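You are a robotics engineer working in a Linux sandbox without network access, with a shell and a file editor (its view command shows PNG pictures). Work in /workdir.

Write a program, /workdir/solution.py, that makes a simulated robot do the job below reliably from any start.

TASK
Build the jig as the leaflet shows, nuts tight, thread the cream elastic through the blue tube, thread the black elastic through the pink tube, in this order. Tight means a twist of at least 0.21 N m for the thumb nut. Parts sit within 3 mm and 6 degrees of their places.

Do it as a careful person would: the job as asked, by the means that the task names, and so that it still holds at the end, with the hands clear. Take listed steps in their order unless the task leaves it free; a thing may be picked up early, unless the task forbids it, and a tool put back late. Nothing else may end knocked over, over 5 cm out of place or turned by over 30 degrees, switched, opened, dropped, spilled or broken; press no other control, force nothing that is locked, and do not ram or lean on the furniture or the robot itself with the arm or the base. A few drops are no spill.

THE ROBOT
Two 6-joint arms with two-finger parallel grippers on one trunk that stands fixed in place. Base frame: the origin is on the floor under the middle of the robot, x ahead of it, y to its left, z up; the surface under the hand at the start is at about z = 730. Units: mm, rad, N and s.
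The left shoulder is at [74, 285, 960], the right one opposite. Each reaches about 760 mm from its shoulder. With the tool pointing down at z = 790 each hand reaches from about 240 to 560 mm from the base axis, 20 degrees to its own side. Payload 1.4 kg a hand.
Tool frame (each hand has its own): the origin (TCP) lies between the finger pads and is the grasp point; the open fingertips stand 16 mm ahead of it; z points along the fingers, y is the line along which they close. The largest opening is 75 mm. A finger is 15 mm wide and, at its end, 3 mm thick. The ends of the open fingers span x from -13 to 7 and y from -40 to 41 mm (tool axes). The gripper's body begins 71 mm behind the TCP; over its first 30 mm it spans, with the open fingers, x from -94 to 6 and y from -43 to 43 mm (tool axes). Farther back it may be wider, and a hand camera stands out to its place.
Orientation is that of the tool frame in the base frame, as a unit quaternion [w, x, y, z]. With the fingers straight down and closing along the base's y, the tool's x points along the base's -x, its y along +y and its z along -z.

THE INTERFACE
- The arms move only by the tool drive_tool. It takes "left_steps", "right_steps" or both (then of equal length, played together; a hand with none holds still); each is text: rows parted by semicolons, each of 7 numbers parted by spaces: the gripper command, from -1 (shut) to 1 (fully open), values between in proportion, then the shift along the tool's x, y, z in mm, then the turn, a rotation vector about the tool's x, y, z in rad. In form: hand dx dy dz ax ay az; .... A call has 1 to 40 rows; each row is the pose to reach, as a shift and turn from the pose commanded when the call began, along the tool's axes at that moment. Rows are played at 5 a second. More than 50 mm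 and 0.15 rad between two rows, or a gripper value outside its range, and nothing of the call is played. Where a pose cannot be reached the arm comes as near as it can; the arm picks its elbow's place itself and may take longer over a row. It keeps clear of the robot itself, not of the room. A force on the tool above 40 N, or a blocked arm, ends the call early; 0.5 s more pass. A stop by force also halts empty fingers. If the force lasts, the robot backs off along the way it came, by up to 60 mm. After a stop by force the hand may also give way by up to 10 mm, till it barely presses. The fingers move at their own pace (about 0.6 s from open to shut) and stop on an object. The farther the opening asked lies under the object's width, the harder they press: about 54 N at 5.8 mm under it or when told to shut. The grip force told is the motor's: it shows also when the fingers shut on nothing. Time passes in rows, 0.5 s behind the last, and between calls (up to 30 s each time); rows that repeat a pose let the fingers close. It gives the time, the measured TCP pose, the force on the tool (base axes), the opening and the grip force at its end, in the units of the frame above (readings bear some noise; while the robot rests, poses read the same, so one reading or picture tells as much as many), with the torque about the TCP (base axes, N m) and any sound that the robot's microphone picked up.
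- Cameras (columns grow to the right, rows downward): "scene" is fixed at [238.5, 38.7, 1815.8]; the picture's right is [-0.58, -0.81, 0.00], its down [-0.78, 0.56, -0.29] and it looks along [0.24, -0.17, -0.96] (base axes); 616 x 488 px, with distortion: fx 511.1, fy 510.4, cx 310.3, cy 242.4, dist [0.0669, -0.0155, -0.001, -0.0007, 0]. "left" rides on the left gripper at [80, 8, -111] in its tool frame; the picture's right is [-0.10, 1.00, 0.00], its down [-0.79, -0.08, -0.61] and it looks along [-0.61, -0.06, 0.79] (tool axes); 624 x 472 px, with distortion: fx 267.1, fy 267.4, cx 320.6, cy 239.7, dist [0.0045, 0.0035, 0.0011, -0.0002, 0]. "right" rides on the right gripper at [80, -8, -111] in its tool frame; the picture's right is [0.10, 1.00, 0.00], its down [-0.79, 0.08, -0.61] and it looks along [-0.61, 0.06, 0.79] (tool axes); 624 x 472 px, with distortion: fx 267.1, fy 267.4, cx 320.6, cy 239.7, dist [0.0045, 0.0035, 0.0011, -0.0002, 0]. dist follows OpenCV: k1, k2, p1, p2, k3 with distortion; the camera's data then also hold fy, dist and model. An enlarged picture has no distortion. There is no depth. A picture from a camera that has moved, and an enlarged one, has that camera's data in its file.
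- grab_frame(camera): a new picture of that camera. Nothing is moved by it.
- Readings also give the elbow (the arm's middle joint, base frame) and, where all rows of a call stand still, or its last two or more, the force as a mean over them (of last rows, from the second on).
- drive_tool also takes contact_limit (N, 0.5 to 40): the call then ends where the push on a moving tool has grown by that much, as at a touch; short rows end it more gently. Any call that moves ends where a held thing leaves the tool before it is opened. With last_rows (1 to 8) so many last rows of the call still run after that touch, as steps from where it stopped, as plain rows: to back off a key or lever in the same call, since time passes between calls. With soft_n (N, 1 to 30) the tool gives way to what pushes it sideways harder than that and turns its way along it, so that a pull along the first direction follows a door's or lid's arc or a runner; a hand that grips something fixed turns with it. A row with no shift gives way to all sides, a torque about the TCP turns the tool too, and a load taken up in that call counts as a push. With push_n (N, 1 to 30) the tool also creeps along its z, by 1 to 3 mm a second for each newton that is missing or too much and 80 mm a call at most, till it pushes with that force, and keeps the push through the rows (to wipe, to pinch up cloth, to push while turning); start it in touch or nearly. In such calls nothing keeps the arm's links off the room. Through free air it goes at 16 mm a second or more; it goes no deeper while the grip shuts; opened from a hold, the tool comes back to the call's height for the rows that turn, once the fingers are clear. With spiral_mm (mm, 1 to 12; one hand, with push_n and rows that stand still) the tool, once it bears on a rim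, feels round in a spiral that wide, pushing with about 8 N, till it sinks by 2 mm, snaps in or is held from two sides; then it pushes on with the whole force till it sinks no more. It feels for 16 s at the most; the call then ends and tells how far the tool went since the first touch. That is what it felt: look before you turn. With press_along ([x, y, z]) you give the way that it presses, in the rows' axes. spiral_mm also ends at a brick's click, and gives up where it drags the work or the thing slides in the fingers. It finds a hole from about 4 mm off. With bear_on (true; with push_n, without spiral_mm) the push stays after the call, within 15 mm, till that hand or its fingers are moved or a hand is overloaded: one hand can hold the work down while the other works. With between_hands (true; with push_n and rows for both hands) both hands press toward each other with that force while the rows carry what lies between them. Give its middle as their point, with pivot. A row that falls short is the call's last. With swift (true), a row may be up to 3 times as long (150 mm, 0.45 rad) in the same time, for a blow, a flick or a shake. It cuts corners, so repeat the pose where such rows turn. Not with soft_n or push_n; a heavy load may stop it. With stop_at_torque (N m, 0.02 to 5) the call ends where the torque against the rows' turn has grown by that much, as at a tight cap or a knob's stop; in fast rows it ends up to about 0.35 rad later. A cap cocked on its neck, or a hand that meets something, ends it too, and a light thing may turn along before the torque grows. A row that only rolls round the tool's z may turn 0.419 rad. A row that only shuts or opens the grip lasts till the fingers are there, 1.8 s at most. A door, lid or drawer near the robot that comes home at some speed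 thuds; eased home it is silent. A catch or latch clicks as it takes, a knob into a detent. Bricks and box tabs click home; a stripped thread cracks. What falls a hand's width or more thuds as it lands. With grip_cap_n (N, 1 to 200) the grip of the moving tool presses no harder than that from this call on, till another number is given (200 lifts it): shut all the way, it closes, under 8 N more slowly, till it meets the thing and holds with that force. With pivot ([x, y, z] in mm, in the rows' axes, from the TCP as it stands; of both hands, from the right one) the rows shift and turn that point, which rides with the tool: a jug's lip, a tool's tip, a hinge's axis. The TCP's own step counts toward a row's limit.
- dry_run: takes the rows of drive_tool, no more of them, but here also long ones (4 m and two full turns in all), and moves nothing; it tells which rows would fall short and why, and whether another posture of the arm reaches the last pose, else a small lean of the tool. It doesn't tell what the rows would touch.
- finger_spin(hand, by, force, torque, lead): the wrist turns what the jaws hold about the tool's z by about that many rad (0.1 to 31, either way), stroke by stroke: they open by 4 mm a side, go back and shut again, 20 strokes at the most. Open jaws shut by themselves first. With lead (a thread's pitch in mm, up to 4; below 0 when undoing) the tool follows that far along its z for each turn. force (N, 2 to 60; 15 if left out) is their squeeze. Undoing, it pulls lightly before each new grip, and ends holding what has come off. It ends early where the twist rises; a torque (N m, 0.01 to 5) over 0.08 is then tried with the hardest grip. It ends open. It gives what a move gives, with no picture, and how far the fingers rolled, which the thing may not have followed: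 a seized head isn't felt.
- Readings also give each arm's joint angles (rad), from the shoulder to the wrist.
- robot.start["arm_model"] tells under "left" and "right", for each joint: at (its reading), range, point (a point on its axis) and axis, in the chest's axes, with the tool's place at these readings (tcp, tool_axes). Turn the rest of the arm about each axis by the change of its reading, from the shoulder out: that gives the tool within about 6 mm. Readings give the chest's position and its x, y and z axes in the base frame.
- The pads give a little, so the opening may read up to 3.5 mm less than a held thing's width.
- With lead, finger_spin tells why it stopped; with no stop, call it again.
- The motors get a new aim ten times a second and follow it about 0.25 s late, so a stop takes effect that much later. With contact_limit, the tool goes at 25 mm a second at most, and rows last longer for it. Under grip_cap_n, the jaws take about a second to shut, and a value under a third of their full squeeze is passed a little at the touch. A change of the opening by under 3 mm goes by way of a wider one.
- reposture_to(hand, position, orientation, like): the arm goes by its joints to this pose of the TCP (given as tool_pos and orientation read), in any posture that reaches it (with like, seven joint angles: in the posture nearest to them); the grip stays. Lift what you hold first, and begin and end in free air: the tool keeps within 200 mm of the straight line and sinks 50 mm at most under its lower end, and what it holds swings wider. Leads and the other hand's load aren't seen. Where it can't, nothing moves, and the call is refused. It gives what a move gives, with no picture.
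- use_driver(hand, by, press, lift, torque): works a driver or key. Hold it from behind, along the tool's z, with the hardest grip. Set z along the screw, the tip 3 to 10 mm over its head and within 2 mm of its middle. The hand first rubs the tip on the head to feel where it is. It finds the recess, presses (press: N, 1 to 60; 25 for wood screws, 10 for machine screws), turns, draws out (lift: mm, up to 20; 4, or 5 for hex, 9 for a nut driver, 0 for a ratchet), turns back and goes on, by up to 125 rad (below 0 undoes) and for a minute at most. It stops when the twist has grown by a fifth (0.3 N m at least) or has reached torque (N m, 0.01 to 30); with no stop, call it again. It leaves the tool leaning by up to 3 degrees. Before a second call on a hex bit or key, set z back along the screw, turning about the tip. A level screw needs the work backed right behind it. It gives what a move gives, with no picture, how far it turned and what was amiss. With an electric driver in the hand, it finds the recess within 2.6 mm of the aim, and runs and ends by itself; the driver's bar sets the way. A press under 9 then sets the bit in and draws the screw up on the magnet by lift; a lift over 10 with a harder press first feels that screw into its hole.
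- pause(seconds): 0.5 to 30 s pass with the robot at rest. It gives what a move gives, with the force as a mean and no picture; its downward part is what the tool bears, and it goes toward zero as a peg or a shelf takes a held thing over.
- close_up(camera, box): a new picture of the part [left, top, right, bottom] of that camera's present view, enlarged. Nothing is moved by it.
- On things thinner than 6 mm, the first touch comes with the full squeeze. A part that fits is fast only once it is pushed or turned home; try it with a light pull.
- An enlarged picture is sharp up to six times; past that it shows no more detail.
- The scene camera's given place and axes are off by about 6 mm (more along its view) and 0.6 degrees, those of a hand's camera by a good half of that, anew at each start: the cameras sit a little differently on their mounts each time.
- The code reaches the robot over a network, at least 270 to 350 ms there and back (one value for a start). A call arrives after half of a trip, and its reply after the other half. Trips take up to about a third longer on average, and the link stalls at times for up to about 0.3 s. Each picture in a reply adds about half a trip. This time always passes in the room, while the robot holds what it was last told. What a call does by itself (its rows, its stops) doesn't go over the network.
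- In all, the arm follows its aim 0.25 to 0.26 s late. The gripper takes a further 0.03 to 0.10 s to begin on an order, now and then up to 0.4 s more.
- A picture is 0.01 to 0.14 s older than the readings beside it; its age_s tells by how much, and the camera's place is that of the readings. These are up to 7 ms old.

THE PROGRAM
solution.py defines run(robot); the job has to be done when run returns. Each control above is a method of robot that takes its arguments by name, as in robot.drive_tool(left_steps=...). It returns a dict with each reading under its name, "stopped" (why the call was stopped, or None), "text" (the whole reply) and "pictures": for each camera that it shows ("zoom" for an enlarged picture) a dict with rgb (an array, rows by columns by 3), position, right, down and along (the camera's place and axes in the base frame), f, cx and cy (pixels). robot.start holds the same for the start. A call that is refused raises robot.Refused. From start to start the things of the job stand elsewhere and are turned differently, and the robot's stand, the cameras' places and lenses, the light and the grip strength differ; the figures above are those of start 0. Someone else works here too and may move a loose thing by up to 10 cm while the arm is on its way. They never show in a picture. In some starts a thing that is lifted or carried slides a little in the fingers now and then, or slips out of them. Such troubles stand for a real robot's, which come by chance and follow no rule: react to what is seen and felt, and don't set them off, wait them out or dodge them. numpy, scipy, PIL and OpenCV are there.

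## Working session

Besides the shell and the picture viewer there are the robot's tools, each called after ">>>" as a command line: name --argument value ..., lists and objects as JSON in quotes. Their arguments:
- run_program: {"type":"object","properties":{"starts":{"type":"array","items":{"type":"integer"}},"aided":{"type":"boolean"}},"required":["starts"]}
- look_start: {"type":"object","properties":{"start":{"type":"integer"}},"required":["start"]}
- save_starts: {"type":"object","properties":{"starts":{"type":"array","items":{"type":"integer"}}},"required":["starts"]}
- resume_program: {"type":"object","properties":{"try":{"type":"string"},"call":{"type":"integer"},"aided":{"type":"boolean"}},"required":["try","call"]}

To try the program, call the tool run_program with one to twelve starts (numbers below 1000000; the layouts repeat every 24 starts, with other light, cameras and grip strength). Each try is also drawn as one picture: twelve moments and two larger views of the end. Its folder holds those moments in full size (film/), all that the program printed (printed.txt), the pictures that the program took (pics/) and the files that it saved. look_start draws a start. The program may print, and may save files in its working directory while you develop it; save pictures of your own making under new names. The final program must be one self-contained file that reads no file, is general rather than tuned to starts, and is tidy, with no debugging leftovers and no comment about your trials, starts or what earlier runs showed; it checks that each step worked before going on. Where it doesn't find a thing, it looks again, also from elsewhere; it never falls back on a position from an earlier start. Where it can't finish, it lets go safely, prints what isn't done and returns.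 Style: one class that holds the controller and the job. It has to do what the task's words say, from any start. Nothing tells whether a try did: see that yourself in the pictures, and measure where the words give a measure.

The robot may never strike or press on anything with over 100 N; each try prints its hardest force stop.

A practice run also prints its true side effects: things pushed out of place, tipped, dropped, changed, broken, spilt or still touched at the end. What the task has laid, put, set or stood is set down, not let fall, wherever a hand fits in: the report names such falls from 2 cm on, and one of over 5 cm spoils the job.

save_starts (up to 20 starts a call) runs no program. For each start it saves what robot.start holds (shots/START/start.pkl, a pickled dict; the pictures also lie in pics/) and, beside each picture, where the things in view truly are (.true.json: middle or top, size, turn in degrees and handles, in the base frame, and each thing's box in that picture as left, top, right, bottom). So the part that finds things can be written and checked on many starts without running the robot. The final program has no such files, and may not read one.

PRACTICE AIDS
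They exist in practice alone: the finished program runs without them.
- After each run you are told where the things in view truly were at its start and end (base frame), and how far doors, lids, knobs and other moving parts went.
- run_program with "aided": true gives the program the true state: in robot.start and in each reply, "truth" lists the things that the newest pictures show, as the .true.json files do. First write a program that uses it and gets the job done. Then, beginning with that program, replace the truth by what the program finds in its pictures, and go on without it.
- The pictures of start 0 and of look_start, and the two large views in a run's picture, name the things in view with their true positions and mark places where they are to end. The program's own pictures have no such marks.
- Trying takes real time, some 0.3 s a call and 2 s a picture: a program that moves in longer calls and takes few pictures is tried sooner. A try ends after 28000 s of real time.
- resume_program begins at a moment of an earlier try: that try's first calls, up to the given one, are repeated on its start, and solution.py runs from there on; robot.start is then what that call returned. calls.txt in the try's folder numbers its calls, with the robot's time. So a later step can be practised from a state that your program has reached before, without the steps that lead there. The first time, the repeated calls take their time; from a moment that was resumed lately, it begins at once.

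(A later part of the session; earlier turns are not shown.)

>>> run_program --starts '[60,61,62,63,64,65,66,67,68,69,70,71]'

```text
start 60: the program ran to its end; ended at 1341 s after 608 calls; force stops 0; side effects: none; picture: runs/034_start60/film.png
truly, at the start (base frame, mm): jig base middle [573.0, -130.0, 782.0], turned -79.0 degrees; bunched blue tube middle [355.0, -310.0, 754.0], turned -33.0 degrees; guide pipe middle [492.0, -274.0, 774.0], turned -64.0 degrees; clamp bar middle [569.0, -602.0, 736.0], turned -153.0 degrees; bunched pink tube middle [430.0, -162.0, 754.0], turned 43.0 degrees; guide pipe middle [592.0, -364.0, 774.0], turned 19.0 degrees; clamp bar middle [423.0, -599.0, 736.0], turned 116.0 degrees; thumb nut middle [640.0, -416.0, 738.0], turned -45.0 degrees; thumb nut middle [678.0, -258.0, 738.0], turned 148.0 degrees; cream elastic middle [421.0, 263.0, 732.0]; blue tube top [355.0, -310.0, 754.0], turned -33.0 degrees; black elastic middle [627.0, 242.0, 732.0]; pink tube top [430.0, -162.0, 754.0], turned 43.0 degrees; bodkin middle [413.0, 124.0, 732.0], turned -84.0 degrees; kettle base middle [-82.0, -720.0, 871.0], turned 180.0 degrees; kettle switch middle [-138.0, -623.0, 898.0], turned to 0.0 degrees (shut 0.0, open 14.0)
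truly, at the end (base frame, mm): jig base middle [431.0, -135.0, 782.0], turned 94.0 degrees; bunched blue tube middle [476.0, -131.0, 788.0], turned 4.0 degrees; guide pipe middle [476.0, -131.0, 787.0], turned -176.0 degrees; clamp bar middle [433.0, -169.0, 805.0], turned -86.0 degrees; bunched pink tube middle [386.0, -136.0, 788.0], turned 4.0 degrees; guide pipe middle [386.0, -137.0, 787.0], turned 4.0 degrees; clamp bar middle [428.0, -102.0, 805.0], turned 94.0 degrees; thumb nut middle [429.0, -101.0, 819.0], turned 74.0 degrees; thumb nut middle [433.0, -170.0, 819.0], turned -96.0 degrees; cream elastic middle [479.0, -126.0, 764.0]; blue tube top [476.0, -131.0, 788.0], turned 4.0 degrees; black elastic middle [391.0, -131.0, 763.0]; pink tube top [386.0, -136.0, 788.0], turned 4.0 degrees; bodkin middle [403.0, -306.0, 741.0], turned -86.0 degrees; bodkin middle [493.0, -303.0, 744.0], turned -86.0 degrees
truly, parts that move: kettle switch turns from 0 (shut) to 14 (open) degrees: 0 at the start, 0 to 0 on the way, 0 at the end
The jig is built and threaded.

start 61: the program ran to its end; ended at 1244 s after 541 calls; force stops 0; side effects: none; picture: runs/034_start61/film.png
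truly, at the start (base frame, mm): jig base middle [474.0, -227.0, 782.0], turned 102.0 degrees; bunched blue tube middle [733.0, -291.0, 754.0], turned 136.0 degrees; guide pipe middle [670.0, -451.0, 774.0], turned -175.0 degrees; clamp bar middle [389.0, -402.0, 736.0], turned 175.0 degrees; bunched pink tube middle [464.0, -354.0, 754.0], turned -137.0 degrees; guide pipe middle [293.0, -398.0, 774.0], turned 30.0 degrees; clamp bar middle [547.0, -402.0, 736.0], turned 11.0 degrees; thumb nut middle [525.0, -553.0, 738.0], turned -68.0 degrees; thumb nut middle [417.0, -540.0, 738.0], turned -31.0 degrees; cream elastic middle [393.0, 206.0, 733.0]; black elastic middle [388.0, 249.0, 687.0]; pink tube top [464.0, -354.0, 754.0], turned -137.0 degrees; bodkin middle [361.0, 75.0, 732.0], turned -105.0 degrees; bodkin middle [450.0, 116.0, 739.0], turned -58.0 degrees; kettle base middle [-132.0, -770.0, 871.0], turned 180.0 degrees
truly, at the end (base frame, mm): jig base middle [398.0, -200.0, 782.0], turned 96.0 degrees; bunched blue tube middle [442.0, -193.0, 788.0], turned 6.0 degrees; guide pipe middle [353.0, -204.0, 787.0], turned -174.0 degrees; clamp bar middle [393.0, -166.0, 805.0], turned -84.0 degrees; bunched pink tube middle [353.0, -204.0, 788.0], turned -174.0 degrees; guide pipe middle [442.0, -194.0, 787.0], turned 6.0 degrees; clamp bar middle [401.0, -235.0, 805.0], turned 96.0 degrees; thumb nut middle [401.0, -234.0, 819.0], turned 64.0 degrees; thumb nut middle [394.0, -166.0, 819.0], turned 130.0 degrees; cream elastic middle [445.0, -189.0, 763.0]; blue tube top [442.0, -193.0, 788.0], turned 6.0 degrees; black elastic middle [357.0, -204.0, 762.0]; pink tube top [353.0, -204.0, 788.0], turned -174.0 degrees; bodkin middle [379.0, -373.0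, 732.0], turned -82.0 degrees; bodkin middle [466.0, -363.0, 740.0], turned -84.0 degrees
The jig is built and threaded.

start 62: the program ran to its end; ended at 1333 s after 584 calls; force stops 0; side effects: none; picture: runs/034_start62/film.png
truly, at the start (base frame, mm): jig base middle [587.0, -184.0, 782.0], turned -93.0 degrees; bunched blue tube middle [395.0, -78.0, 754.0], turned -107.0 degrees; guide pipe middle [575.0, -389.0, 774.0], turned 38.0 degrees; clamp bar middle [440.0, -369.0, 736.0], turned 155.0 degrees; bunched pink tube middle [688.0, -472.0, 754.0], turned 56.0 degrees; guide pipe middle [709.0, -269.0, 774.0], turned -101.0 degrees; clamp bar middle [437.0, -541.0, 736.0], turned -107.0 degrees; thumb nut middle [369.0, -172.0, 738.0], turned 139.0 degrees; thumb nut middle [352.0, -343.0, 738.0], turned 37.0 degrees; cream elastic middle [508.0, 280.0, 731.0]; blue tube top [395.0, -78.0, 754.0], turned -107.0 degrees; black elastic middle [521.0, 228.0, 735.0]; pink tube top [688.0, -472.0, 754.0], turned 56.0 degrees; bodkin middle [433.0, 162.0, 732.0], turned -110.0 degrees; bodkin middle [567.0, 118.0, 732.0], turned -65.0 degrees
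truly, at the end (base frame, mm): jig base middle [394.0, -212.0, 782.0], turned -85.0 degrees; bunched blue tube middle [349.0, -218.0, 788.0], turned -175.0 degrees; guide pipe middle [349.0, -217.0, 787.0], turned 5.0 degrees; clamp bar middle [396.0, -246.0, 805.0], turned -85.0 degrees; bunched pink tube middle [438.0, -207.0, 788.0], turned 6.0 degrees; guide pipe middle [438.0, -209.0, 787.0], turned 5.0 degrees; clamp bar middle [390.0, -178.0, 805.0], turned -85.0 degrees; thumb nut middle [390.0, -178.0, 819.0], turned -65.0 degrees; thumb nut middle [397.0, -246.0, 819.0], turned -150.0 degrees; cream elastic middle [353.0, -210.0, 763.0]; blue tube top [349.0, -218.0, 788.0], turned -175.0 degrees; black elastic middle [441.0, -206.0, 762.0]; pink tube top [438.0, -207.0, 788.0], turned 6.0 degrees; bodkin middle [367.0, -385.0, 742.0], turned -85.0 degrees; bodkin middle [456.0, -375.0, 732.0], turned -85.0 degrees
the thumb nut couldn't be aimed at its stud
The jig is built and threaded.

start 63: the program ran to its end; ended at 80 s after 56 calls; force stops 0; side effects: kettle base was pushed out of place; picture: runs/034_start63/film.png
truly, at the start (base frame, mm): jig base middle [493.0, 392.0, 782.0], turned -24.0 degrees; bunched blue tube middle [521.0, 223.0, 754.0], turned -97.0 degrees; guide pipe middle [679.0, 132.0, 774.0], turned -159.0 degrees; clamp bar middle [771.0, 339.0, 736.0], turned -151.0 degrees; bunched pink tube middle [435.0, 153.0, 754.0], turned -162.0 degrees; guide pipe middle [513.0, -20.0, 774.0], turned 16.0 degrees; clamp bar middle [590.0, 137.0, 736.0], turned -52.0 degrees; thumb nut middle [352.0, 325.0, 738.0], turned -25.0 degrees; thumb nut middle [658.0, -15.0, 738.0], turned -92.0 degrees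; cream elastic middle [100.0, 535.0, 732.0]; blue tube top [521.0, 223.0, 754.0], turned -97.0 degrees; black elastic middle [176.0, 556.0, 732.0]; pink tube top [435.0, 153.0, 754.0], turned -162.0 degrees; kettle switch middle [308.0, -503.0, 898.0], turned to 0.0 degrees (shut 0.0, open 14.0); kettle middle [394.0, -554.0, 974.0], turned -135.0 degrees; kettle base middle [416.0, -532.0, 871.0], turned -135.0 degrees
truly, at the end (base frame, mm): jig base middle [493.0, 392.0, 782.0], turned -24.0 degrees; bunched blue tube middle [521.0, 223.0, 754.0], turned -97.0 degrees; guide pipe middle [679.0, 132.0, 774.0], turned -159.0 degrees; clamp bar middle [771.0, 339.0, 736.0], turned -151.0 degrees; bunched pink tube middle [435.0, 153.0, 754.0], turned -162.0 degrees; guide pipe middle [513.0, -20.0, 774.0], turned 16.0 degrees; clamp bar middle [590.0, 137.0, 736.0], turned -52.0 degrees; thumb nut middle [352.0, 325.0, 738.0], turned -25.0 degrees; thumb nut middle [658.0, -15.0, 738.0], turned -92.0 degrees; cream elastic middle [100.0, 535.0, 732.0]; blue tube top [521.0, 223.0, 754.0], turned -97.0 degrees; black elastic middle [176.0, 556.0, 732.0]; pink tube top [435.0, 153.0, 754.0], turned -162.0 degrees; kettle middle [501.0, -567.0, 974.0], turned -172.0 degrees; mug middle [156.0, -651.0, 907.0], turned -105.0 degrees; bodkin middle [186.0, 428.0, 743.0], turned -42.0 degrees
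truly, parts that move: kettle switch turns from 0 (shut) to 14 (open) degrees: 0 at the start, 0 to 0 on the way, 0 at the end; kettle lid turns from 0 (shut) to 82 (open) degrees: -0 at the start, -0 to 0.2 on the way, -0 at the end
the base wasn't found
the base wasn't found
the base wasn't found
the base wasn't found
the base wasn't found
the base wasn't found
Not done: find the parts, bring the base within reach, lay in the blue tube, lay in the pink tube, slide a pipe into the blue tube, slide a pipe into the pink tube, fit the first bar, fit the second bar, tighten the first nut, tighten the second nut, thread the cream elastic, thread the black elastic.

start 64: the program ran to its end; ended at 1282 s after 568 calls; force stops 0; side effects: none; picture: runs/034_start64/film.png
truly, at the start (base frame, mm): jig base middle [517.0, -145.0, 782.0], turned 81.0 degrees; bunched blue tube middle [370.0, -202.0, 754.0], turned -12.0 degrees; guide pipe middle [662.0, -467.0, 774.0], turned 4.0 degrees; clamp bar middle [521.0, -430.0, 736.0], turned -83.0 degrees; bunched pink tube middle [386.0, -398.0, 754.0], turned -26.0 degrees; guide pipe middle [672.0, -375.0, 774.0], turned -177.0 degrees; clamp bar middle [746.0, -324.0, 736.0], turned 8.0 degrees; thumb nut middle [671.0, -274.0, 738.0], turned 176.0 degrees; thumb nut middle [435.0, -324.0, 738.0], turned -32.0 degrees; cream elastic middle [490.0, 204.0, 736.0]; blue tube top [370.0, -202.0, 754.0], turned -12.0 degrees; black elastic middle [514.0, 229.0, 735.0]; pink tube top [386.0, -398.0, 754.0], turned -26.0 degrees; bodkin middle [452.0, 80.0, 744.0], turned -93.0 degrees; bodkin middle [525.0, 160.0, 740.0], turned -73.0 degrees
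truly, at the end (base frame, mm): jig base middle [426.0, -176.0, 782.0], turned 86.0 degrees; bunched blue tube middle [471.0, -178.0, 787.0], turned 176.0 degrees; guide pipe middle [381.0, -172.0, 787.0], turned -4.0 degrees; clamp bar middle [428.0, -142.0, 805.0], turned -94.0 degrees; bunched pink tube middle [381.0, -172.0, 788.0], turned -4.0 degrees; guide pipe middle [471.0, -178.0, 787.0], turned 176.0 degrees; clamp bar middle [424.0, -211.0, 805.0], turned 86.0 degrees; thumb nut middle [423.0, -211.0, 819.0], turned 33.0 degrees; thumb nut middle [428.0, -142.0, 819.0], turned 149.0 degrees; cream elastic middle [474.0, -174.0, 763.0]; blue tube top [471.0, -178.0, 787.0], turned 176.0 degrees; black elastic middle [382.0, -170.0, 764.0]; pink tube top [381.0, -172.0, 788.0], turned -4.0 degrees; bodkin middle [372.0, -347.0, 741.0], turned -95.0 degrees; bodkin middle [463.0, -352.0, 744.0], turned -94.0 degrees
The jig is built and threaded.

start 65: the program ran to its end; ended at 1768 s after 870 calls; force stops 0; side effects: none; picture: runs/034_start65/film.png
truly, at the start (base frame, mm): jig base middle [554.0, -179.0, 782.0], turned 72.0 degrees; bunched blue tube middle [311.0, -397.0, 754.0], turned -144.0 degrees; guide pipe middle [498.0, -468.0, 774.0], turned 85.0 degrees; clamp bar middle [534.0, -392.0, 736.0], turned -103.0 degrees; bunched pink tube middle [403.0, -195.0, 754.0], turned 129.0 degrees; guide pipe middle [481.0, -545.0, 774.0], turned -130.0 degrees; clamp bar middle [494.0, -623.0, 736.0], turned -59.0 degrees; thumb nut middle [429.0, -400.0, 738.0], turned -43.0 degrees; thumb nut middle [546.0, -307.0, 738.0], turned -86.0 degrees; cream elastic middle [405.0, 292.0, 727.0]; blue tube top [311.0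, -397.0, 754.0], turned -144.0 degrees; black elastic middle [628.0, 241.0, 732.0]; pink tube top [403.0, -195.0, 754.0], turned 129.0 degrees; bodkin middle [427.0, 157.0, 740.0], turned -73.0 degrees; bodkin middle [582.0, 110.0, 732.0], turned -100.0 degrees
truly, at the end (base frame, mm): jig base middle [415.0, -164.0, 782.0], turned 94.0 degrees; bunched blue tube middle [416.0, -258.0, 754.0], turned -122.0 degrees; guide pipe middle [460.0, -160.0, 787.0], turned -175.0 degrees; clamp bar middle [412.0, -131.0, 805.0], turned -85.0 degrees; bunched pink tube middle [370.0, -166.0, 788.0], turned -176.0 degrees; guide pipe middle [371.0, -168.0, 787.0], turned -175.0 degrees; clamp bar middle [419.0, -199.0, 805.0], turned -85.0 degrees; thumb nut middle [413.0, -130.0, 819.0], turned 115.0 degrees; thumb nut middle [418.0, -199.0, 819.0], turned 14.0 degrees; cream elastic middle [463.0, -159.0, 763.0]; blue tube top [416.0, -258.0, 754.0], turned -122.0 degrees; black elastic middle [628.0, 241.0, 732.0]; pink tube top [370.0, -166.0, 788.0], turned -176.0 degrees; bodkin middle [477.0, -329.0, 732.0], turned -85.0 degrees
the guide pipe isn't seen in the fingers
the clamp bar slipped out of the fingers
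the cream elastic's bodkin couldn't be drawn through
the cream elastic's bodkin couldn't be drawn through
the cream elastic's bodkin couldn't be drawn through
the cream elastic's bodkin couldn't be drawn through
the cream elastic's bodkin couldn't be drawn through
the cream elastic's bodkin couldn't be drawn through
Not done: thread the cream elastic, thread the black elastic.

start 66: the program ran to its end; ended at 1308 s after 593 calls; force stops 0; side effects: none; picture: runs/034_start66/film.png
truly, at the start (base frame, mm): jig base middle [554.0, -183.0, 782.0], turned -134.0 degrees; bunched blue tube middle [332.0, -557.0, 754.0], turned -31.0 degrees; guide pipe middle [522.0, -543.0, 774.0], turned -159.0 degrees; clamp bar middle [361.0, -129.0, 736.0], turned -55.0 degrees; bunched pink tube middle [413.0, -473.0, 754.0], turned 160.0 degrees; guide pipe middle [387.0, -398.0, 774.0], turned -140.0 degrees; clamp bar middle [671.0, -389.0, 736.0], turned 12.0 degrees; thumb nut middle [422.0, -632.0, 738.0], turned -127.0 degrees; thumb nut middle [421.0, -347.0, 738.0], turned -170.0 degrees; cream elastic middle [449.0, 241.0, 727.0]; blue tube top [332.0, -557.0, 754.0], turned -31.0 degrees; black elastic middle [445.0, 203.0, 732.0]; pink tube top [413.0, -473.0, 754.0], turned 160.0 degrees; bodkin middle [395.0, 115.0, 739.0], turned -105.0 degrees; bodkin middle [462.0, 77.0, 742.0], turned -74.0 degrees
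truly, at the end (base frame, mm): jig base middle [368.0, -194.0, 782.0], turned -76.0 degrees; bunched blue tube middle [325.0, -206.0, 788.0], turned 14.0 degrees; guide pipe middle [412.0, -185.0, 787.0], turned 14.0 degrees; clamp bar middle [375.0, -228.0, 805.0], turned -76.0 degrees; bunched pink tube middle [412.0, -185.0, 788.0], turned 14.0 degrees; guide pipe middle [324.0, -206.0, 787.0], turned -166.0 degrees; clamp bar middle [360.0, -162.0, 805.0], turned 104.0 degrees; thumb nut middle [359.0, -161.0, 819.0], turned 26.0 degrees; thumb nut middle [376.0, -228.0, 819.0], turned 0.0 degrees; cream elastic middle [328.0, -201.0, 763.0]; blue tube top [325.0, -206.0, 788.0], turned 14.0 degrees; black elastic middle [409.0, -179.0, 764.0]; pink tube top [412.0, -185.0, 788.0], turned 14.0 degrees; bodkin middle [366.0, -373.0, 740.0], turned -77.0 degrees; bodkin middle [454.0, -352.0, 745.0], turned -77.0 degrees
The jig is built and threaded.

start 67: the program ran to its end; ended at 1309 s after 591 calls; force stops 0; side effects: none; picture: runs/034_start67/film.png
truly, at the start (base frame, mm): jig base middle [497.0, -210.0, 782.0], turned -172.0 degrees; bunched blue tube middle [501.0, -361.0, 754.0], turned 149.0 degrees; guide pipe middle [623.0, -325.0, 774.0], turned 110.0 degrees; clamp bar middle [444.0, -502.0, 736.0], turned -67.0 degrees; bunched pink tube middle [287.0, -446.0, 754.0], turned 122.0 degrees; guide pipe middle [337.0, -336.0, 774.0], turned 109.0 degrees; clamp bar middle [713.0, -462.0, 736.0], turned 83.0 degrees; thumb nut middle [427.0, -420.0, 738.0], turned -115.0 degrees; thumb nut middle [499.0, -624.0, 738.0], turned 28.0 degrees; cream elastic middle [392.0, 204.0, 732.0]; blue tube top [501.0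, -361.0, 754.0], turned 149.0 degrees; black elastic middle [531.0, 120.0, 732.0]; pink tube top [287.0, -446.0, 754.0], turned 122.0 degrees; bodkin middle [356.0, 70.0, 732.0], turned -95.0 degrees; bodkin middle [523.0, -18.0, 732.0], turned -84.0 degrees
truly, at the end (base frame, mm): jig base middle [398.0, -203.0, 782.0], turned 113.0 degrees; bunched blue tube middle [438.0, -184.0, 788.0], turned -157.0 degrees; guide pipe middle [356.0, -220.0, 787.0], turned 23.0 degrees; clamp bar middle [383.0, -171.0, 805.0], turned -67.0 degrees; bunched pink tube middle [355.0, -220.0, 788.0], turned -157.0 degrees; guide pipe middle [439.0, -185.0, 787.0], turned -157.0 degrees; clamp bar middle [411.0, -235.0, 805.0], turned 113.0 degrees; thumb nut middle [384.0, -172.0, 819.0], turned 63.0 degrees; thumb nut middle [411.0, -235.0, 819.0], turned -87.0 degrees; cream elastic middle [441.0, -184.0, 762.0]; blue tube top [438.0, -184.0, 788.0], turned -157.0 degrees; black elastic middle [351.0, -223.0, 764.0]; pink tube top [355.0, -220.0, 788.0], turned -157.0 degrees; bodkin middle [425.0, -381.0, 740.0], turned -67.0 degrees; bodkin middle [507.0, -342.0, 732.0], turned -67.0 degrees
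the elastic isn't seen at both ends of its pipe
the elastic isn't seen at both ends of its pipe
the elastic isn't seen at both ends of its pipe
the elastic isn't seen at both ends of its pipe
the elastic isn't seen at both ends of its pipe
the elastic isn't seen at both ends of its pipe
Not done: thread the black elastic.

start 68: the program ran to its end; ended at 1224 s after 521 calls; force stops 1, the hardest at 40 N; side effects: none; picture: runs/034_start68/film.png
truly, at the start (base frame, mm): jig base middle [570.0, -112.0, 782.0], turned 104.0 degrees; bunched blue tube middle [374.0, -147.0, 754.0], turned -109.0 degrees; guide pipe middle [616.0, -415.0, 774.0], turned 28.0 degrees; clamp bar middle [411.0, -442.0, 736.0], turned -88.0 degrees; bunched pink tube middle [565.0, -351.0, 754.0], turned 64.0 degrees; guide pipe middle [550.0, -578.0, 774.0], turned -163.0 degrees; clamp bar middle [660.0, -268.0, 736.0], turned -144.0 degrees; thumb nut middle [443.0, -305.0, 738.0], turned 131.0 degrees; thumb nut middle [422.0, -240.0, 738.0], turned 57.0 degrees; cream elastic middle [451.0, 215.0, 732.0]; blue tube top [374.0, -147.0, 754.0], turned -109.0 degrees; black elastic middle [613.0, 246.0, 732.0]; pink tube top [565.0, -351.0, 754.0], turned 64.0 degrees; bodkin middle [419.0, 80.0, 734.0], turned -92.0 degrees; bodkin middle [559.0, 118.0, 732.0], turned -103.0 degrees
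truly, at the end (base frame, mm): jig base middle [435.0, -133.0, 782.0], turned 94.0 degrees; bunched blue tube middle [479.0, -129.0, 787.0], turned -176.0 degrees; guide pipe middle [390.0, -136.0, 787.0], turned 4.0 degrees; clamp bar middle [431.0, -100.0, 805.0], turned -86.0 degrees; bunched pink tube middle [390.0, -135.0, 788.0], turned 4.0 degrees; guide pipe middle [480.0, -130.0, 787.0], turned -176.0 degrees; clamp bar middle [436.0, -167.0, 805.0], turned -86.0 degrees; thumb nut middle [437.0, -168.0, 819.0], turned -58.0 degrees; thumb nut middle [432.0, -99.0, 819.0], turned -40.0 degrees; cream elastic middle [483.0, -127.0, 764.0]; blue tube top [479.0, -129.0, 787.0], turned -176.0 degrees; black elastic middle [394.0, -134.0, 763.0]; pink tube top [390.0, -135.0, 788.0], turned 4.0 degrees; bodkin middle [407.0, -303.0, 732.0], turned -84.0 degrees; bodkin middle [495.0, -304.0, 741.0], turned -86.0 degrees
The jig is built and threaded.

start 69: the program ran to its end; ended at 1506 s after 689 calls; force stops 0; side effects: none; picture: runs/034_start69/film.png
truly, at the start (base frame, mm): jig base middle [627.0, -135.0, 782.0], turned 177.0 degrees; bunched blue tube middle [568.0, -351.0, 754.0], turned 75.0 degrees; guide pipe middle [630.0, -539.0, 774.0], turned -178.0 degrees; clamp bar middle [566.0, -450.0, 736.0], turned -85.0 degrees; bunched pink tube middle [373.0, -194.0, 754.0], turned -23.0 degrees; guide pipe middle [637.0, -324.0, 774.0], turned 20.0 degrees; clamp bar middle [448.0, -497.0, 736.0], turned 153.0 degrees; thumb nut middle [508.0, -255.0, 738.0], turned -162.0 degrees; thumb nut middle [550.0, -594.0, 738.0], turned -71.0 degrees; cream elastic middle [437.0, 146.0, 733.0]; blue tube top [568.0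, -351.0, 754.0], turned 75.0 degrees; black elastic middle [455.0, 197.0, 732.0]; pink tube top [373.0, -194.0, 754.0], turned -23.0 degrees; bodkin middle [429.0, 9.0, 744.0], turned -84.0 degrees; bodkin middle [503.0, 71.0, 743.0], turned -62.0 degrees
truly, at the end (base frame, mm): jig base middle [420.0, -160.0, 782.0], turned 108.0 degrees; bunched blue tube middle [462.0, -146.0, 788.0], turned 18.0 degrees; guide pipe middle [377.0, -172.0, 787.0], turned -162.0 degrees; clamp bar middle [431.0, -191.0, 805.0], turned -71.0 degrees; bunched pink tube middle [169.0, -226.0, 24.0], turned 112.0 degrees; guide pipe middle [462.0, -144.0, 787.0], turned 18.0 degrees; clamp bar middle [409.0, -128.0, 805.0], turned -71.0 degrees; thumb nut middle [409.0, -127.0, 819.0], turned 34.0 degrees; thumb nut middle [431.0, -192.0, 819.0], turned -156.0 degrees; cream elastic middle [465.0, -138.0, 765.0]; blue tube top [462.0, -146.0, 788.0], turned 18.0 degrees; black elastic middle [381.0, -171.0, 763.0]; pink tube top [169.0, -226.0, 24.0], turned 112.0 degrees; bodkin middle [433.0, -332.0, 732.0], turned -71.0 degrees; bodkin middle [518.0, -309.0, 745.0], turned -72.0 degrees
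the guide pipe isn't seen in the fingers
The jig is built and threaded.

start 70: the program ran to its end; ended at 1905 s after 961 calls; force stops 0; side effects: none; picture: runs/034_start70/film.png
truly, at the start (base frame, mm): jig base middle [534.0, -188.0, 782.0], turned -143.0 degrees; bunched blue tube middle [766.0, -324.0, 754.0], turned -170.0 degrees; guide pipe middle [496.0, -514.0, 774.0], turned -53.0 degrees; clamp bar middle [305.0, -184.0, 736.0], turned 56.0 degrees; bunched pink tube middle [314.0, -348.0, 754.0], turned -76.0 degrees; guide pipe middle [425.0, -469.0, 774.0], turned -81.0 degrees; clamp bar middle [398.0, -232.0, 736.0], turned -8.0 degrees; thumb nut middle [562.0, -443.0, 738.0], turned -108.0 degrees; thumb nut middle [370.0, -526.0, 738.0], turned -154.0 degrees; cream elastic middle [437.0, 235.0, 730.0]; blue tube top [766.0, -324.0, 754.0], turned -170.0 degrees; black elastic middle [612.0, 169.0, 732.0]; pink tube top [314.0, -348.0, 754.0], turned -76.0 degrees; bodkin middle [389.0, 105.0, 740.0], turned -105.0 degrees; bodkin middle [534.0, 55.0, 732.0], turned -115.0 degrees
truly, at the end (base frame, mm): jig base middle [371.0, -230.0, 782.0], turned -84.0 degrees; bunched blue tube middle [316.0, -435.0, 754.0], turned 150.0 degrees; guide pipe middle [415.0, -227.0, 787.0], turned 6.0 degrees; clamp bar middle [373.0, -265.0, 805.0], turned 96.0 degrees; bunched pink tube middle [415.0, -227.0, 788.0], turned 6.0 degrees; guide pipe middle [326.0, -236.0, 787.0], turned 6.0 degrees; clamp bar middle [366.0, -196.0, 805.0], turned 96.0 degrees; thumb nut middle [367.0, -195.0, 819.0], turned 19.0 degrees; thumb nut middle [374.0, -264.0, 819.0], turned 18.0 degrees; cream elastic middle [331.0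, -227.0, 763.0]; blue tube top [316.0, -435.0, 754.0], turned 150.0 degrees; black elastic middle [612.0, 169.0, 732.0]; pink tube top [415.0, -227.0, 788.0], turned 6.0 degrees; bodkin middle [350.0, -402.0, 744.0], turned -84.0 degrees
the guide pipe didn't go into its tube
the guide pipe isn't seen in the fingers
the cream elastic's bodkin couldn't be drawn through
the cream elastic's bodkin couldn't be drawn through
the cream elastic's bodkin couldn't be drawn through
the cream elastic's bodkin couldn't be drawn through
the cream elastic's bodkin couldn't be drawn through
the cream elastic's bodkin couldn't be drawn through
Not done: thread the cream elastic, thread the black elastic.

start 71: the program ran to its end; ended at 1298 s after 561 calls; force stops 0; side effects: none; picture: runs/034_start71/film.png
truly, at the start (base frame, mm): jig base middle [434.0, -223.0, 782.0], turned 92.0 degrees; bunched blue tube middle [336.0, -492.0, 754.0], turned -141.0 degrees; guide pipe middle [525.0, -374.0, 774.0], turned 106.0 degrees; clamp bar middle [667.0, -437.0, 736.0], turned 139.0 degrees; bunched pink tube middle [585.0, -579.0, 754.0], turned 119.0 degrees; guide pipe middle [472.0, -565.0, 774.0], turned 108.0 degrees; clamp bar middle [421.0, -556.0, 736.0], turned 175.0 degrees; thumb nut middle [375.0, -328.0, 738.0], turned -41.0 degrees; thumb nut middle [353.0, -419.0, 738.0], turned 123.0 degrees; cream elastic middle [399.0, 235.0, 730.0]; blue tube top [336.0, -492.0, 754.0], turned -141.0 degrees; black elastic middle [514.0, 167.0, 732.0]; pink tube top [585.0, -579.0, 754.0], turned 119.0 degrees; bodkin middle [383.0, 98.0, 741.0], turned -88.0 degrees; bodkin middle [532.0, 30.0, 732.0], turned -73.0 degrees
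truly, at the end (base frame, mm): jig base middle [396.0, -210.0, 782.0], turned 88.0 degrees; bunched blue tube middle [441.0, -211.0, 788.0], turned 178.0 degrees; guide pipe middle [441.0, -211.0, 787.0], turned -2.0 degrees; clamp bar middle [395.0, -245.0, 805.0], turned 88.0 degrees; bunched pink tube middle [352.0, -207.0, 788.0], turned 178.0 degrees; guide pipe middle [351.0, -207.0, 787.0], turned 178.0 degrees; clamp bar middle [397.0, -177.0, 805.0], turned -92.0 degrees; thumb nut middle [398.0, -176.0, 819.0], turned 155.0 degrees; thumb nut middle [395.0, -245.0, 819.0], turned -86.0 degrees; cream elastic middle [445.0, -207.0, 764.0]; blue tube top [441.0, -211.0, 788.0], turned 178.0 degrees; black elastic middle [355.0, -202.0, 764.0]; pink tube top [352.0, -207.0, 788.0], turned 178.0 degrees; bodkin middle [346.0, -379.0, 743.0], turned -92.0 degrees; bodkin middle [438.0, -385.0, 743.0], turned -92.0 degrees
The jig is built and threaded.
```

```bash
cd /workdir
ls runs/034_start63 runs/034_start63/pics | head -50; ls runs/034_start65/pics | wc -l; ls runs/034_start65/pics | head -8; head -30 runs/034_start63/calls.txt | cut -c1-160
```

```text
runs/034_start63:
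calls.txt
film
film.png
pics
printed.txt
solution.py

runs/034_start63/pics:
000_left.json
000_left.png
000_right.json
000_right.png
000_scene.json
000_scene.png
003_zoom.json
003_zoom.png
006_zoom.json
006_zoom.png
008_zoom.json
008_zoom.png
011_zoom.json
011_zoom.png
014_zoom.json
014_zoom.png
017_zoom.json
017_zoom.png
019_zoom.json
019_zoom.png
022_zoom.json
022_zoom.png
025_zoom.json
025_zoom.png
028_zoom.json
028_zoom.png
031_zoom.json
031_zoom.png
033_zoom.json
033_zoom.png
037_zoom.json
037_zoom.png
039_zoom.json
039_zoom.png
042_zoom.json
042_zoom.png
044_zoom.json
044_zoom.png
048_zoom.json
048_zoom.png
050_zoom.json
612
000_left.json
000_left.png
000_right.json
000_right.png
000_scene.json
000_scene.png
004_zoom.json
004_zoom.png
1 1.5 s drive_tool
2 3.5 s drive_tool
3 3.9 s close_up
4 6.0 s drive_tool
5 6.3 s close_up
6 9.1 s drive_tool
7 9.4 s close_up
8 11.8 s drive_tool
9 12.1 s close_up
10 13.3 s drive_tool
11 15.9 s drive_tool
12 16.2 s close_up
13 18.4 s drive_tool
14 18.7 s close_up
15 21.5 s drive_tool
16 21.8 s close_up
17 24.2 s drive_tool
18 24.5 s close_up
19 25.8 s drive_tool
20 29.0 s drive_tool
21 29.3 s close_up
22 31.5 s drive_tool
23 31.8 s close_up
24 34.8 s drive_tool
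25 35.1 s close_up
26 37.5 s drive_tool
27 37.8 s close_up
28 39.1 s drive_tool
29 41.5 s drive_tool
30 41.8 s close_up
```

View /workdir/runs/034_start63/film.png

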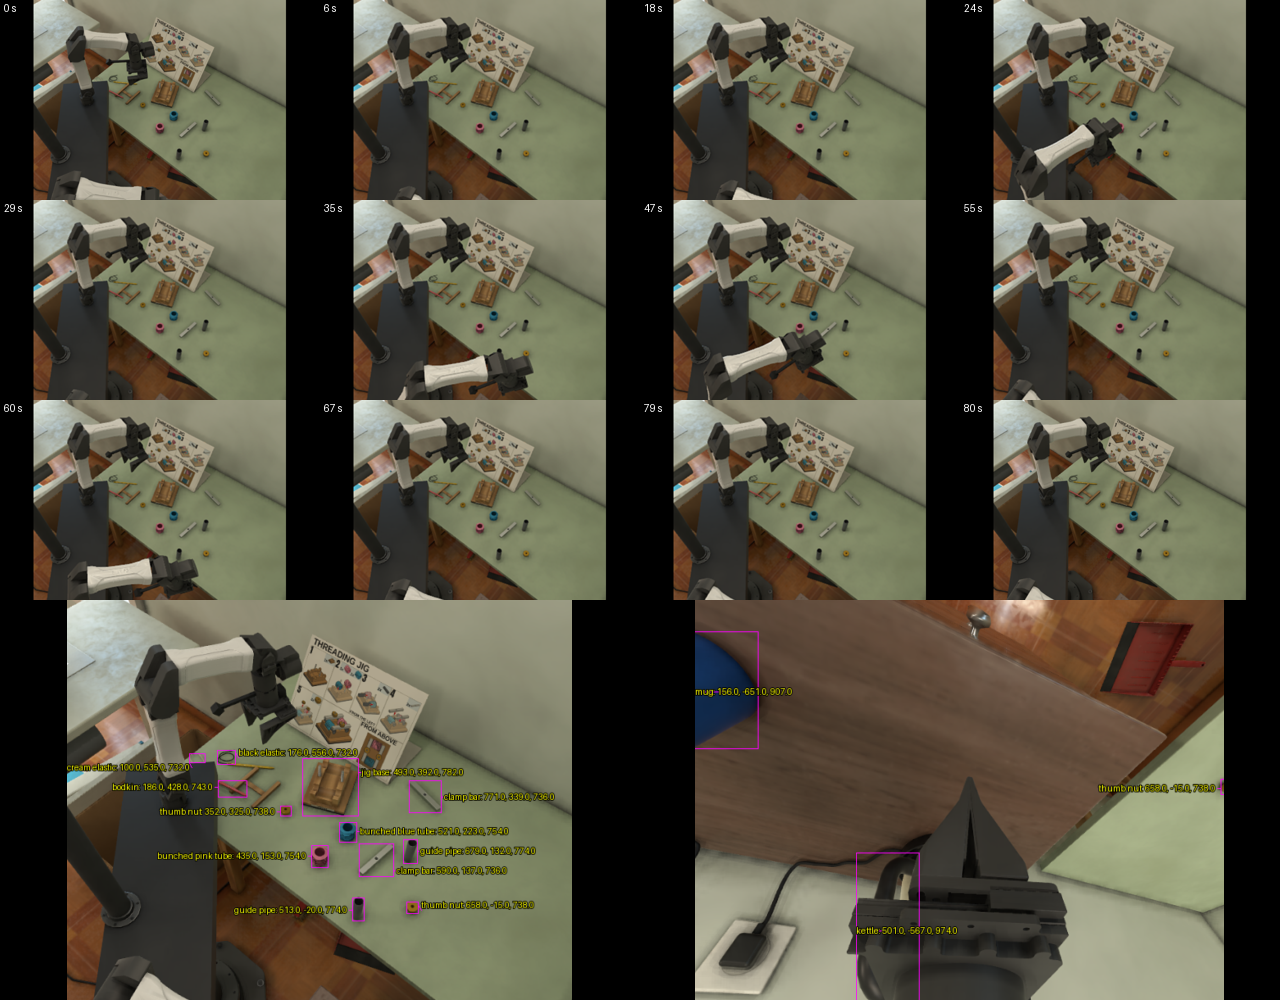

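>>> save_starts --starts '[15,39,63,87,12,13,14,16,17,18,19,20,21,22,23]'

```text
shots/15: start.pkl, pics/000_scene.true.json, pics/000_right.true.json, pics/000_left.true.json
shots/39: start.pkl, pics/000_scene.true.json, pics/000_right.true.json, pics/000_left.true.json
shots/63: start.pkl, pics/000_scene.true.json, pics/000_right.true.json, pics/000_left.true.json
shots/87: start.pkl, pics/000_scene.true.json, pics/000_right.true.json, pics/000_left.true.json
shots/12: start.pkl, pics/000_scene.true.json, pics/000_right.true.json, pics/000_left.true.json
shots/13: start.pkl, pics/000_scene.true.json, pics/000_right.true.json, pics/000_left.true.json
shots/14: start.pkl, pics/000_scene.true.json, pics/000_right.true.json, pics/000_left.true.json
shots/16: start.pkl, pics/000_scene.true.json, pics/000_right.true.json, pics/000_left.true.json
shots/17: start.pkl, pics/000_scene.true.json, pics/000_right.true.json, pics/000_left.true.json
shots/18: start.pkl, pics/000_scene.true.json, pics/000_right.true.json, pics/000_left.true.json
shots/19: start.pkl, pics/000_scene.true.json, pics/000_right.true.json, pics/000_left.true.json
shots/20: start.pkl, pics/000_scene.true.json, pics/000_right.true.json, pics/000_left.true.json
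shots/21: start.pkl, pics/000_scene.true.json, pics/000_right.true.json, pics/000_left.true.json
shots/22: start.pkl, pics/000_scene.true.json, pics/000_right.true.json, pics/000_left.true.json
shots/23: start.pkl, pics/000_scene.true.json, pics/000_right.true.json, pics/000_left.true.json
```

```bash
cd /workdir; python3 - <<'E'
import pickle,json,glob,numpy as np
for s in sorted(int(x.split('/')[-1]) for x in glob.glob('shots/*')):
    st=pickle.load(open(f'shots/{s}/start.pkl','rb'))
    T={}
    for c in ('scene','right','left'):
        j=json.load(open(f'shots/{s}/pics/000_{c}.true.json'))
        for t in (j if isinstance(j,list) else j.get('things',j)):
            T.setdefault(t['name'],t)
    b=T.get('jig base',{}); k=T.get('kettle base') or T.get('kettle') or {}
    sc=st['pictures']['scene']
    print(s,'base',b.get('middle'),'L',np.round(st['left_tool_pos']),'R',np.round(st['right_tool_pos']),'cam',np.round(sc['position']),'kettle',k.get('middle'))
E
cat shots/15/pics/000_scene.true.json | head -c 900
```

```text
0 base None L [271.  34. 983.] R [ 199. -520.  961.] cam [ 238.   39. 1816.] kettle None
1 base None L [268.  45. 963.] R [ 204. -520.  959.] cam [ 166. -674. 1612.] kettle None
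2 base None L [273.  16. 964.] R [ 309. -298.  961.] cam [  38. -740. 1500.] kettle None
3 base None L [273.   1. 964.] R [ 201. -519.  983.] cam [ 262.   10. 1796.] kettle None
4 base None L [272.   2. 965.] R [ 256. -298.  960.] cam [  44.   74. 2168.] kettle None
5 base None L [269. -22. 963.] R [ 267. -347. 1011.] cam [-296.  689. 2077.] kettle None
6 base None L [265.  67. 997.] R [ 226. -505.  959.] cam [-204. -749. 1323.] kettle None
7 base None L [271. -10. 964.] R [ 181. -526.  986.] cam [  82.  744. 2269.] kettle None
8 base None L [270.  33. 990.] R [ 212. -513.  960.] cam [ 373.  421. 1557.] kettle None
9 base None L [270.  45. 962.] R [ 263. -581.  962.] cam [ 193.  587. 1373.] kettle None
10 base None L [272.  22. 964.] R [ 197. -524.  961.] cam [ 259.  -30. 1823.] kettle None
11 base None L [272.  -4. 964.] R [ 355. -346.  962.] cam [ 222.  150. 1775.] kettle None
12 base None L [271.  31. 963.] R [ 220. -509.  990.] cam [ 241.  592. 1427.] kettle None
13 base None L [272.  14. 963.] R [ 182. -526.  960.] cam [ 266.  662. 1231.] kettle None
14 base None L [270.  48. 962.] R [ 305. -250.  961.] cam [   8. -693. 1528.] kettle None
15 base None L [310. 427. 961.] R [ 316. -347.  956.] cam [ 483. -431. 1680.] kettle None
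16 base None L [269.  43. 963.] R [ 208. -518.  989.] cam [-314.  745. 2147.] kettle None
17 base None L [272.   7. 964.] R [ 239. -596.  963.] cam [-320.  433. 1813.] kettle None
18 base None L [272.  13. 963.] R [ 168. -531.  993.] cam [-275.  819. 2101.] kettle None
19 base None L [270. -30. 965.] R [ 278. -366. 1005.] cam [  88.  621. 1059.] kettle None
20 base None L [270.  32. 964.] R [ 224. -506.  960.] cam [  14.  423. 1966.] kettle None
21 base None L [273.  -3. 964.] R [ 196. -527. 1024.] cam [ 187. -763. 1566.] kettle None
22 base None L [271.  29. 964.] R [ 296. -357. 1016.] cam [-113.  425. 1871.] kettle None
23 base None L [266. -42. 963.] R [ 323. -341.  985.] cam [ 144.  642. 1181.] kettle None
39 base None L [296. 316. 982.] R [ 317. -348.  955.] cam [ 406. -534. 1591.] kettle None
63 base None L [297. 354. 960.] R [ 316. -348.  956.] cam [ 355. -567. 2028.] kettle None
87 base None L [274. 346. 961.] R [ 316. -348.  956.] cam [ 350. -571. 2026.] kettle None
{"time_s": 0.0, "things": [{"name": "jig base", "centre": [493.0, 392.0, 782.0], "size": [130.0, 160.0, 104.0], "yaw": -24.0, "tilt": 0, "foot_top_z": [730.0, 834.0], "box": [281, 180, 373, 267]}, {"name": "bunched blue tube", "centre": [521.0, 223.0, 754.0], "size": [45.0, 45.0, 48.0], "yaw": -97.0, "tilt": 0, "foot_top_z": [730.0, 778.0], "box": [330, 275, 357, 306]}, {"name": "guide pipe", "centre": [679.0, 132.0, 774.0], "size": [25.0, 25.0, 88.0], "yaw": -159.0, "tilt": 0, "foot_top_z": [730.0, 818.0], "box": [427, 310, 450, 349]}, {"name": "clamp bar", "centre": [771.0, 339.0, 736.0], "size": [16.0, 125.0, 12.0], "yaw": -151.0, "tilt": 0, "foot_top_z": [730.0, 742.0], "box": [449, 224, 495, 276]}, {"name": "bunched pink tube", "centre": [435.0, 153.0, 754.0], "size": [45.0, 45.0, 48.0], "yaw":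 -162.0, "tilt": 0, "foot_top_z": [730.0, 778.0], "box": [281, 306, 307, 341]}, {"name": "
```

```bash
cd /workdir; cat dev/show.py dev/pics.py; ls runs/034_start69/film; cat runs/034_start69/pics/004_zoom.json; sed -n 95,100p runs/034_start69/calls.txt | cut -c1-200; cat runs/034_start69/printed.txt; cat dev/trace.py | head -120
```

```text
"""show.py run n1 n2 ... [-s scale] [-c cols] [-r raw]: overlay the last fit of each kind on the saved views -> tmp/m.png"""
import sys
exec(open('/workdir/dev/load.py').read())
if __name__=='__main__':
    a=sys.argv[1:]; opt={'-s':0.8,'-c':3,'-r':0}
    for k in opt:
        if k in a: i=a.index(k); opt[k]=float(a[i+1]); del a[i:i+2]
    ims=[]; d=None
    for x in a:
        if not x.lstrip('-').isdigit(): d=rundir(x); continue
        n=int(x)
        if n<0: n+=len(glob.glob(d+'/views/*.pkl'))
        v=loadview(d,n); last={}
        for k,T,s in v.fits: last[k]=(T,s)
        im=v.rgb[...,::-1].copy() if opt['-r'] else overlay(v,[(SHAPES[k],v.cam@T) for k,(T,s) in last.items()])
        cv2.putText(im,'%s v%d '%(d.split('/')[-1],n)+' '.join('%s %.2f'%(k,s) for k,(T,s) in last.items()),(4,462),0,0.55,(255,255,255),2); ims.append(im)
    mont(ims,min(int(opt['-c']),len(ims)),'/workdir/tmp/m.png',opt['-s'])
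"""pics.py run v1 v2 ...: the n-th zoom pictures of a try (raw) -> tmp/m.png"""
import sys,glob
sys.path.insert(0,'/workdir/dev')
from mont import mont
f=sorted(glob.glob('/workdir/runs/%s/pics/*_zoom.png'%sys.argv[1]),key=lambda s:int(s.split('/')[-1].split('_')[0]))
mont([f[int(n)] for n in sys.argv[2:]],min(3,len(sys.argv)-2),'/workdir/tmp/m.png',0.8)
00_0s.png
01_44s.png
02_98s.png
03_154s.png
04_242s.png
05_336s.png
06_520s.png
07_719s.png
08_896s.png
09_1050s.png
10_1305s.png
11_1506s.png
{"position": [230.4, -387.5, 1103.6], "right": [0.3438, 0.939, 0.006], "down": [0.7569, -0.2809, 0.5901], "along": [0.5559, -0.1984, -0.8072], "f": 268.5, "cx": 319.9, "cy": 239.8, "age_s": 0.12}95 204.1 s drive_tool
96 206.3 s drive_tool
97 206.6 s close_up
98 210.2 s drive_tool
99 210.5 s close_up
100 213.9 s drive_tool
the guide pipe isn't seen in the fingers
The jig is built and threaded.


# ================================================================ DEV ONLY
import weakref, gc, resource, pickle, sys, time, os, traceback, functools
np.set_printoptions(precision=1, suppress=True, linewidth=200)
DEV = dict(stack=[], depth=0, calls=0, views=[], clock=0.0, job=None)


def brief(v):
    if isinstance(v, np.ndarray) and v.shape == (4, 4):
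        return "[%.1f %.1f %.1f|z %.2f %.2f %.2f]" % (*v[:3, 3], *v[:3, 2])
    if isinstance(v, Part): return v.kind + "@%.0f,%.0f" % tuple(v.T[:2, 3])
    if isinstance(v, View): return "v%d" % v.n
    if isinstance(v, Fit): return "fit(%.2f n%d c%.2f %s)" % (v.score, v.count, v.cover, brief(v.T))
    if isinstance(v, (float, np.floating)): return "%.2f" % v
    if isinstance(v, np.ndarray): return str(v) if v.size <= 6 else "arr"
    if isinstance(v, (list, tuple)): return "(" + ",".join(brief(x) for x in v) + ")" if len(v) <= 4 else "list%d" % len(v)
    if callable(v): return "fn"
    return str(v)[:60]


def say(*a):
    print("%6.1f #%d" % (DEV["clock"], DEV["calls"]), " " * DEV["depth"], *[x if isinstance(x, str) else brief(x) for x in a])


class DevStop(BaseException): pass


class Spy:
    def __init__(self, robot):
        self.r, self.start, self.Refused = robot, robot.start, robot.Refused

    def __getattr__(self, name):
        def call(**kw):
            if DEV["clock"] > 2500: raise DevStop("dev time limit")
            r = getattr(self.r, name)(**kw)
            if name != "close_up":
                with open("calls.pkl", "ab") as f: pickle.dump((name, kw, {k: v for k, v in r.items() if k not in ("pictures", "truth")}, DEV["stack"][-1:]), f)
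            DEV["calls"] += 1
            DEV["clock"] = r.get("clock", DEV["clock"])
            if r.get("truth"): DEV["truth"] = r["truth"]
            odd = [l for l in r["text"].split("\n") if not l.startswith(("left_", "right_", "chest", "clock", "taken", "truth")) and "joints allow" not in l and "stops so far" not in l]
            if odd and name not in ("close_up", "dry_run"): say("  TEXT", name, " | ".join(odd)[:420])
            return r
        return call


QUIET = "leeway bar_seat lane jig streak_of reading joints tool width play things obstacles clearance slack raised sweep route repose loads room_at spare check_hold follow resync grasps of_kind stranger held_at seated nod swing off_line nudge land persist attempt accept best_grasp reach_at on_table".split()


def traced(name, fn):
    @functools.wraps(fn)
    def inner(self, *a, **k):
        leaf = name in ("look", "line", "settle", "fingers", "base_in", "travel")
        t0 = time.process_time()
        if not leaf: say(name, *a)
        DEV["depth"] += 1
        DEV["stack"].append(name)
        try:
            r = fn(self, *a, **k)
        except Trouble as e:
            DEV["depth"] -= 1
            say("!!", name, str(e)); raise
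        except Exception as e:
            DEV["depth"] -= 1
            if not hasattr(e, "told"): e.told = 1; print("!! BUG", traceback.format_exc())
            raise
        finally:
            DEV["stack"].pop()
        DEV["depth"] -= 1
        if name == "look":
            r.n = DEV["count"] = DEV.get("count", -1) + 1; r.fits = []; DEV["views"].append(weakref.ref(r)); gc.collect(); r.call = DEV["calls"]; r.truth = DEV.get("truth"); r.width = self.width(a[0]); r.things = [(k, T.copy()) for sh, T in self.things() for k in SHAPES if SHAPES[k] is sh]
            say("look", a[0], r, "zoom %.1f" % (r.f / 267), "cpu %.1f" % (time.process_time() - t0))
        elif name in ("line", "travel", "settle"):
            now = self.tool(a[0])
            say(name, a[0], a[1], "off", now[:3, 3] - a[1][:3, 3], "%.1fdeg" % np.degrees(gap(now, a[1])[1]), "F", np.array(self.reply[a[0] + "_contact_force"]), "w", self.width(a[0]), "->", r, *(["cpu %.1f" % (time.process_time() - t0)] if name == "travel" else []))
        elif name == "base_in":
            say(name, *a, "->", None if r is None else untwist(inv(self.cal.base()) @ r) * [1, 1, 1, 57, 57, 57], a[0].fits[-1][2] if a[0].fits else None, "cpu %.1f" % (time.process_time() - t0))
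        elif leaf or r is not None:
            say(name, *(a if leaf else ()), "->", r)
        if name in CHECKPOINTS: checkpoint(self, name)
        return r
    return inner


CHECKPOINTS = ("survey", "set_base_right", "lay_tube", "slide_pipe", "fit_bar", "screw_nut", "thread")
_refine = refine


def refine(views, shape, T, *a, **k):
    f = _refine(views, shape, T, *a, **k)
    for v in views:
        if hasattr(v, "fits"): v.fits.append((([n for n in SHAPES if SHAPES[n] is shape] + ["base"])[0], inv(v.cam) @ f.T, f))
    return f


def checkpoint(job, name):
    state = {k: v for k, v in job.__dict__.items() if k not in ("robot", "reply") and not callable(v)}
    for p in job.parts: p.shape = None
    parts = list(job.parts)
    state["parts"] = [dict(p.__dict__) for p in parts]
    for p in job.parts: p.shape = SHAPES[p.kind]
    state["cal"] = job.cal.__dict__; state["held"] = {h: None for h in SIDE}
    state["reply"] = {k: v for k, v in job.reply.items() if k != "pictures"}
    pickle.dump(state, open("state_%d.pkl" % (DEV["calls"] + DEV.get("first", 0)), "wb"))
    say("CHECKPOINT", name, DEV["calls"] + DEV.get("first", 0), "MB", resource.getrusage(0).ru_maxrss // 1024)


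def restore(robot, path):
    job = Job.__new__(Job); state = pickle.load(open(path, "rb")); job.__dict__.update(state)
    job.__dict__.setdefault("calibrated", {"right": True, "left": False})
    job.robot = robot; job.cal = Calibration.__new__(Calibration); job.cal.__dict__.update(state["cal"])
    if len(job.cal.x) == 33:
        job.cal.x = np.r_[job.cal.x, 0, 0]; job.cal.P = np.pad(job.cal.P, (0, 2)); job.cal.P[33, 33] = job.cal.P[34, 34] = 25
        job.free = {"right": job.room > 0, "left": np.zeros(job.room.shape, bool)}; job.fixtures = {"right": job.fixtures, "left": np.zeros((0, 3))}; job.fed = set()
    job.parts = []; job.__dict__.setdefault("fed", set()); job.__dict__.setdefault("front_known", True); job.__dict__.setdefault("laid", []); job.__dict__.setdefault("rack", np.zeros(GRID.shape[:2], bool))
    for d in state["parts"]:
        p = Part(d["kind"], d["T"]); p.__dict__.update(d); p.shape = SHAPES[p.kind]; job.parts.append(p)
    DEV["first"] = int(path.split("_")[-1][:-4])
    return job
```

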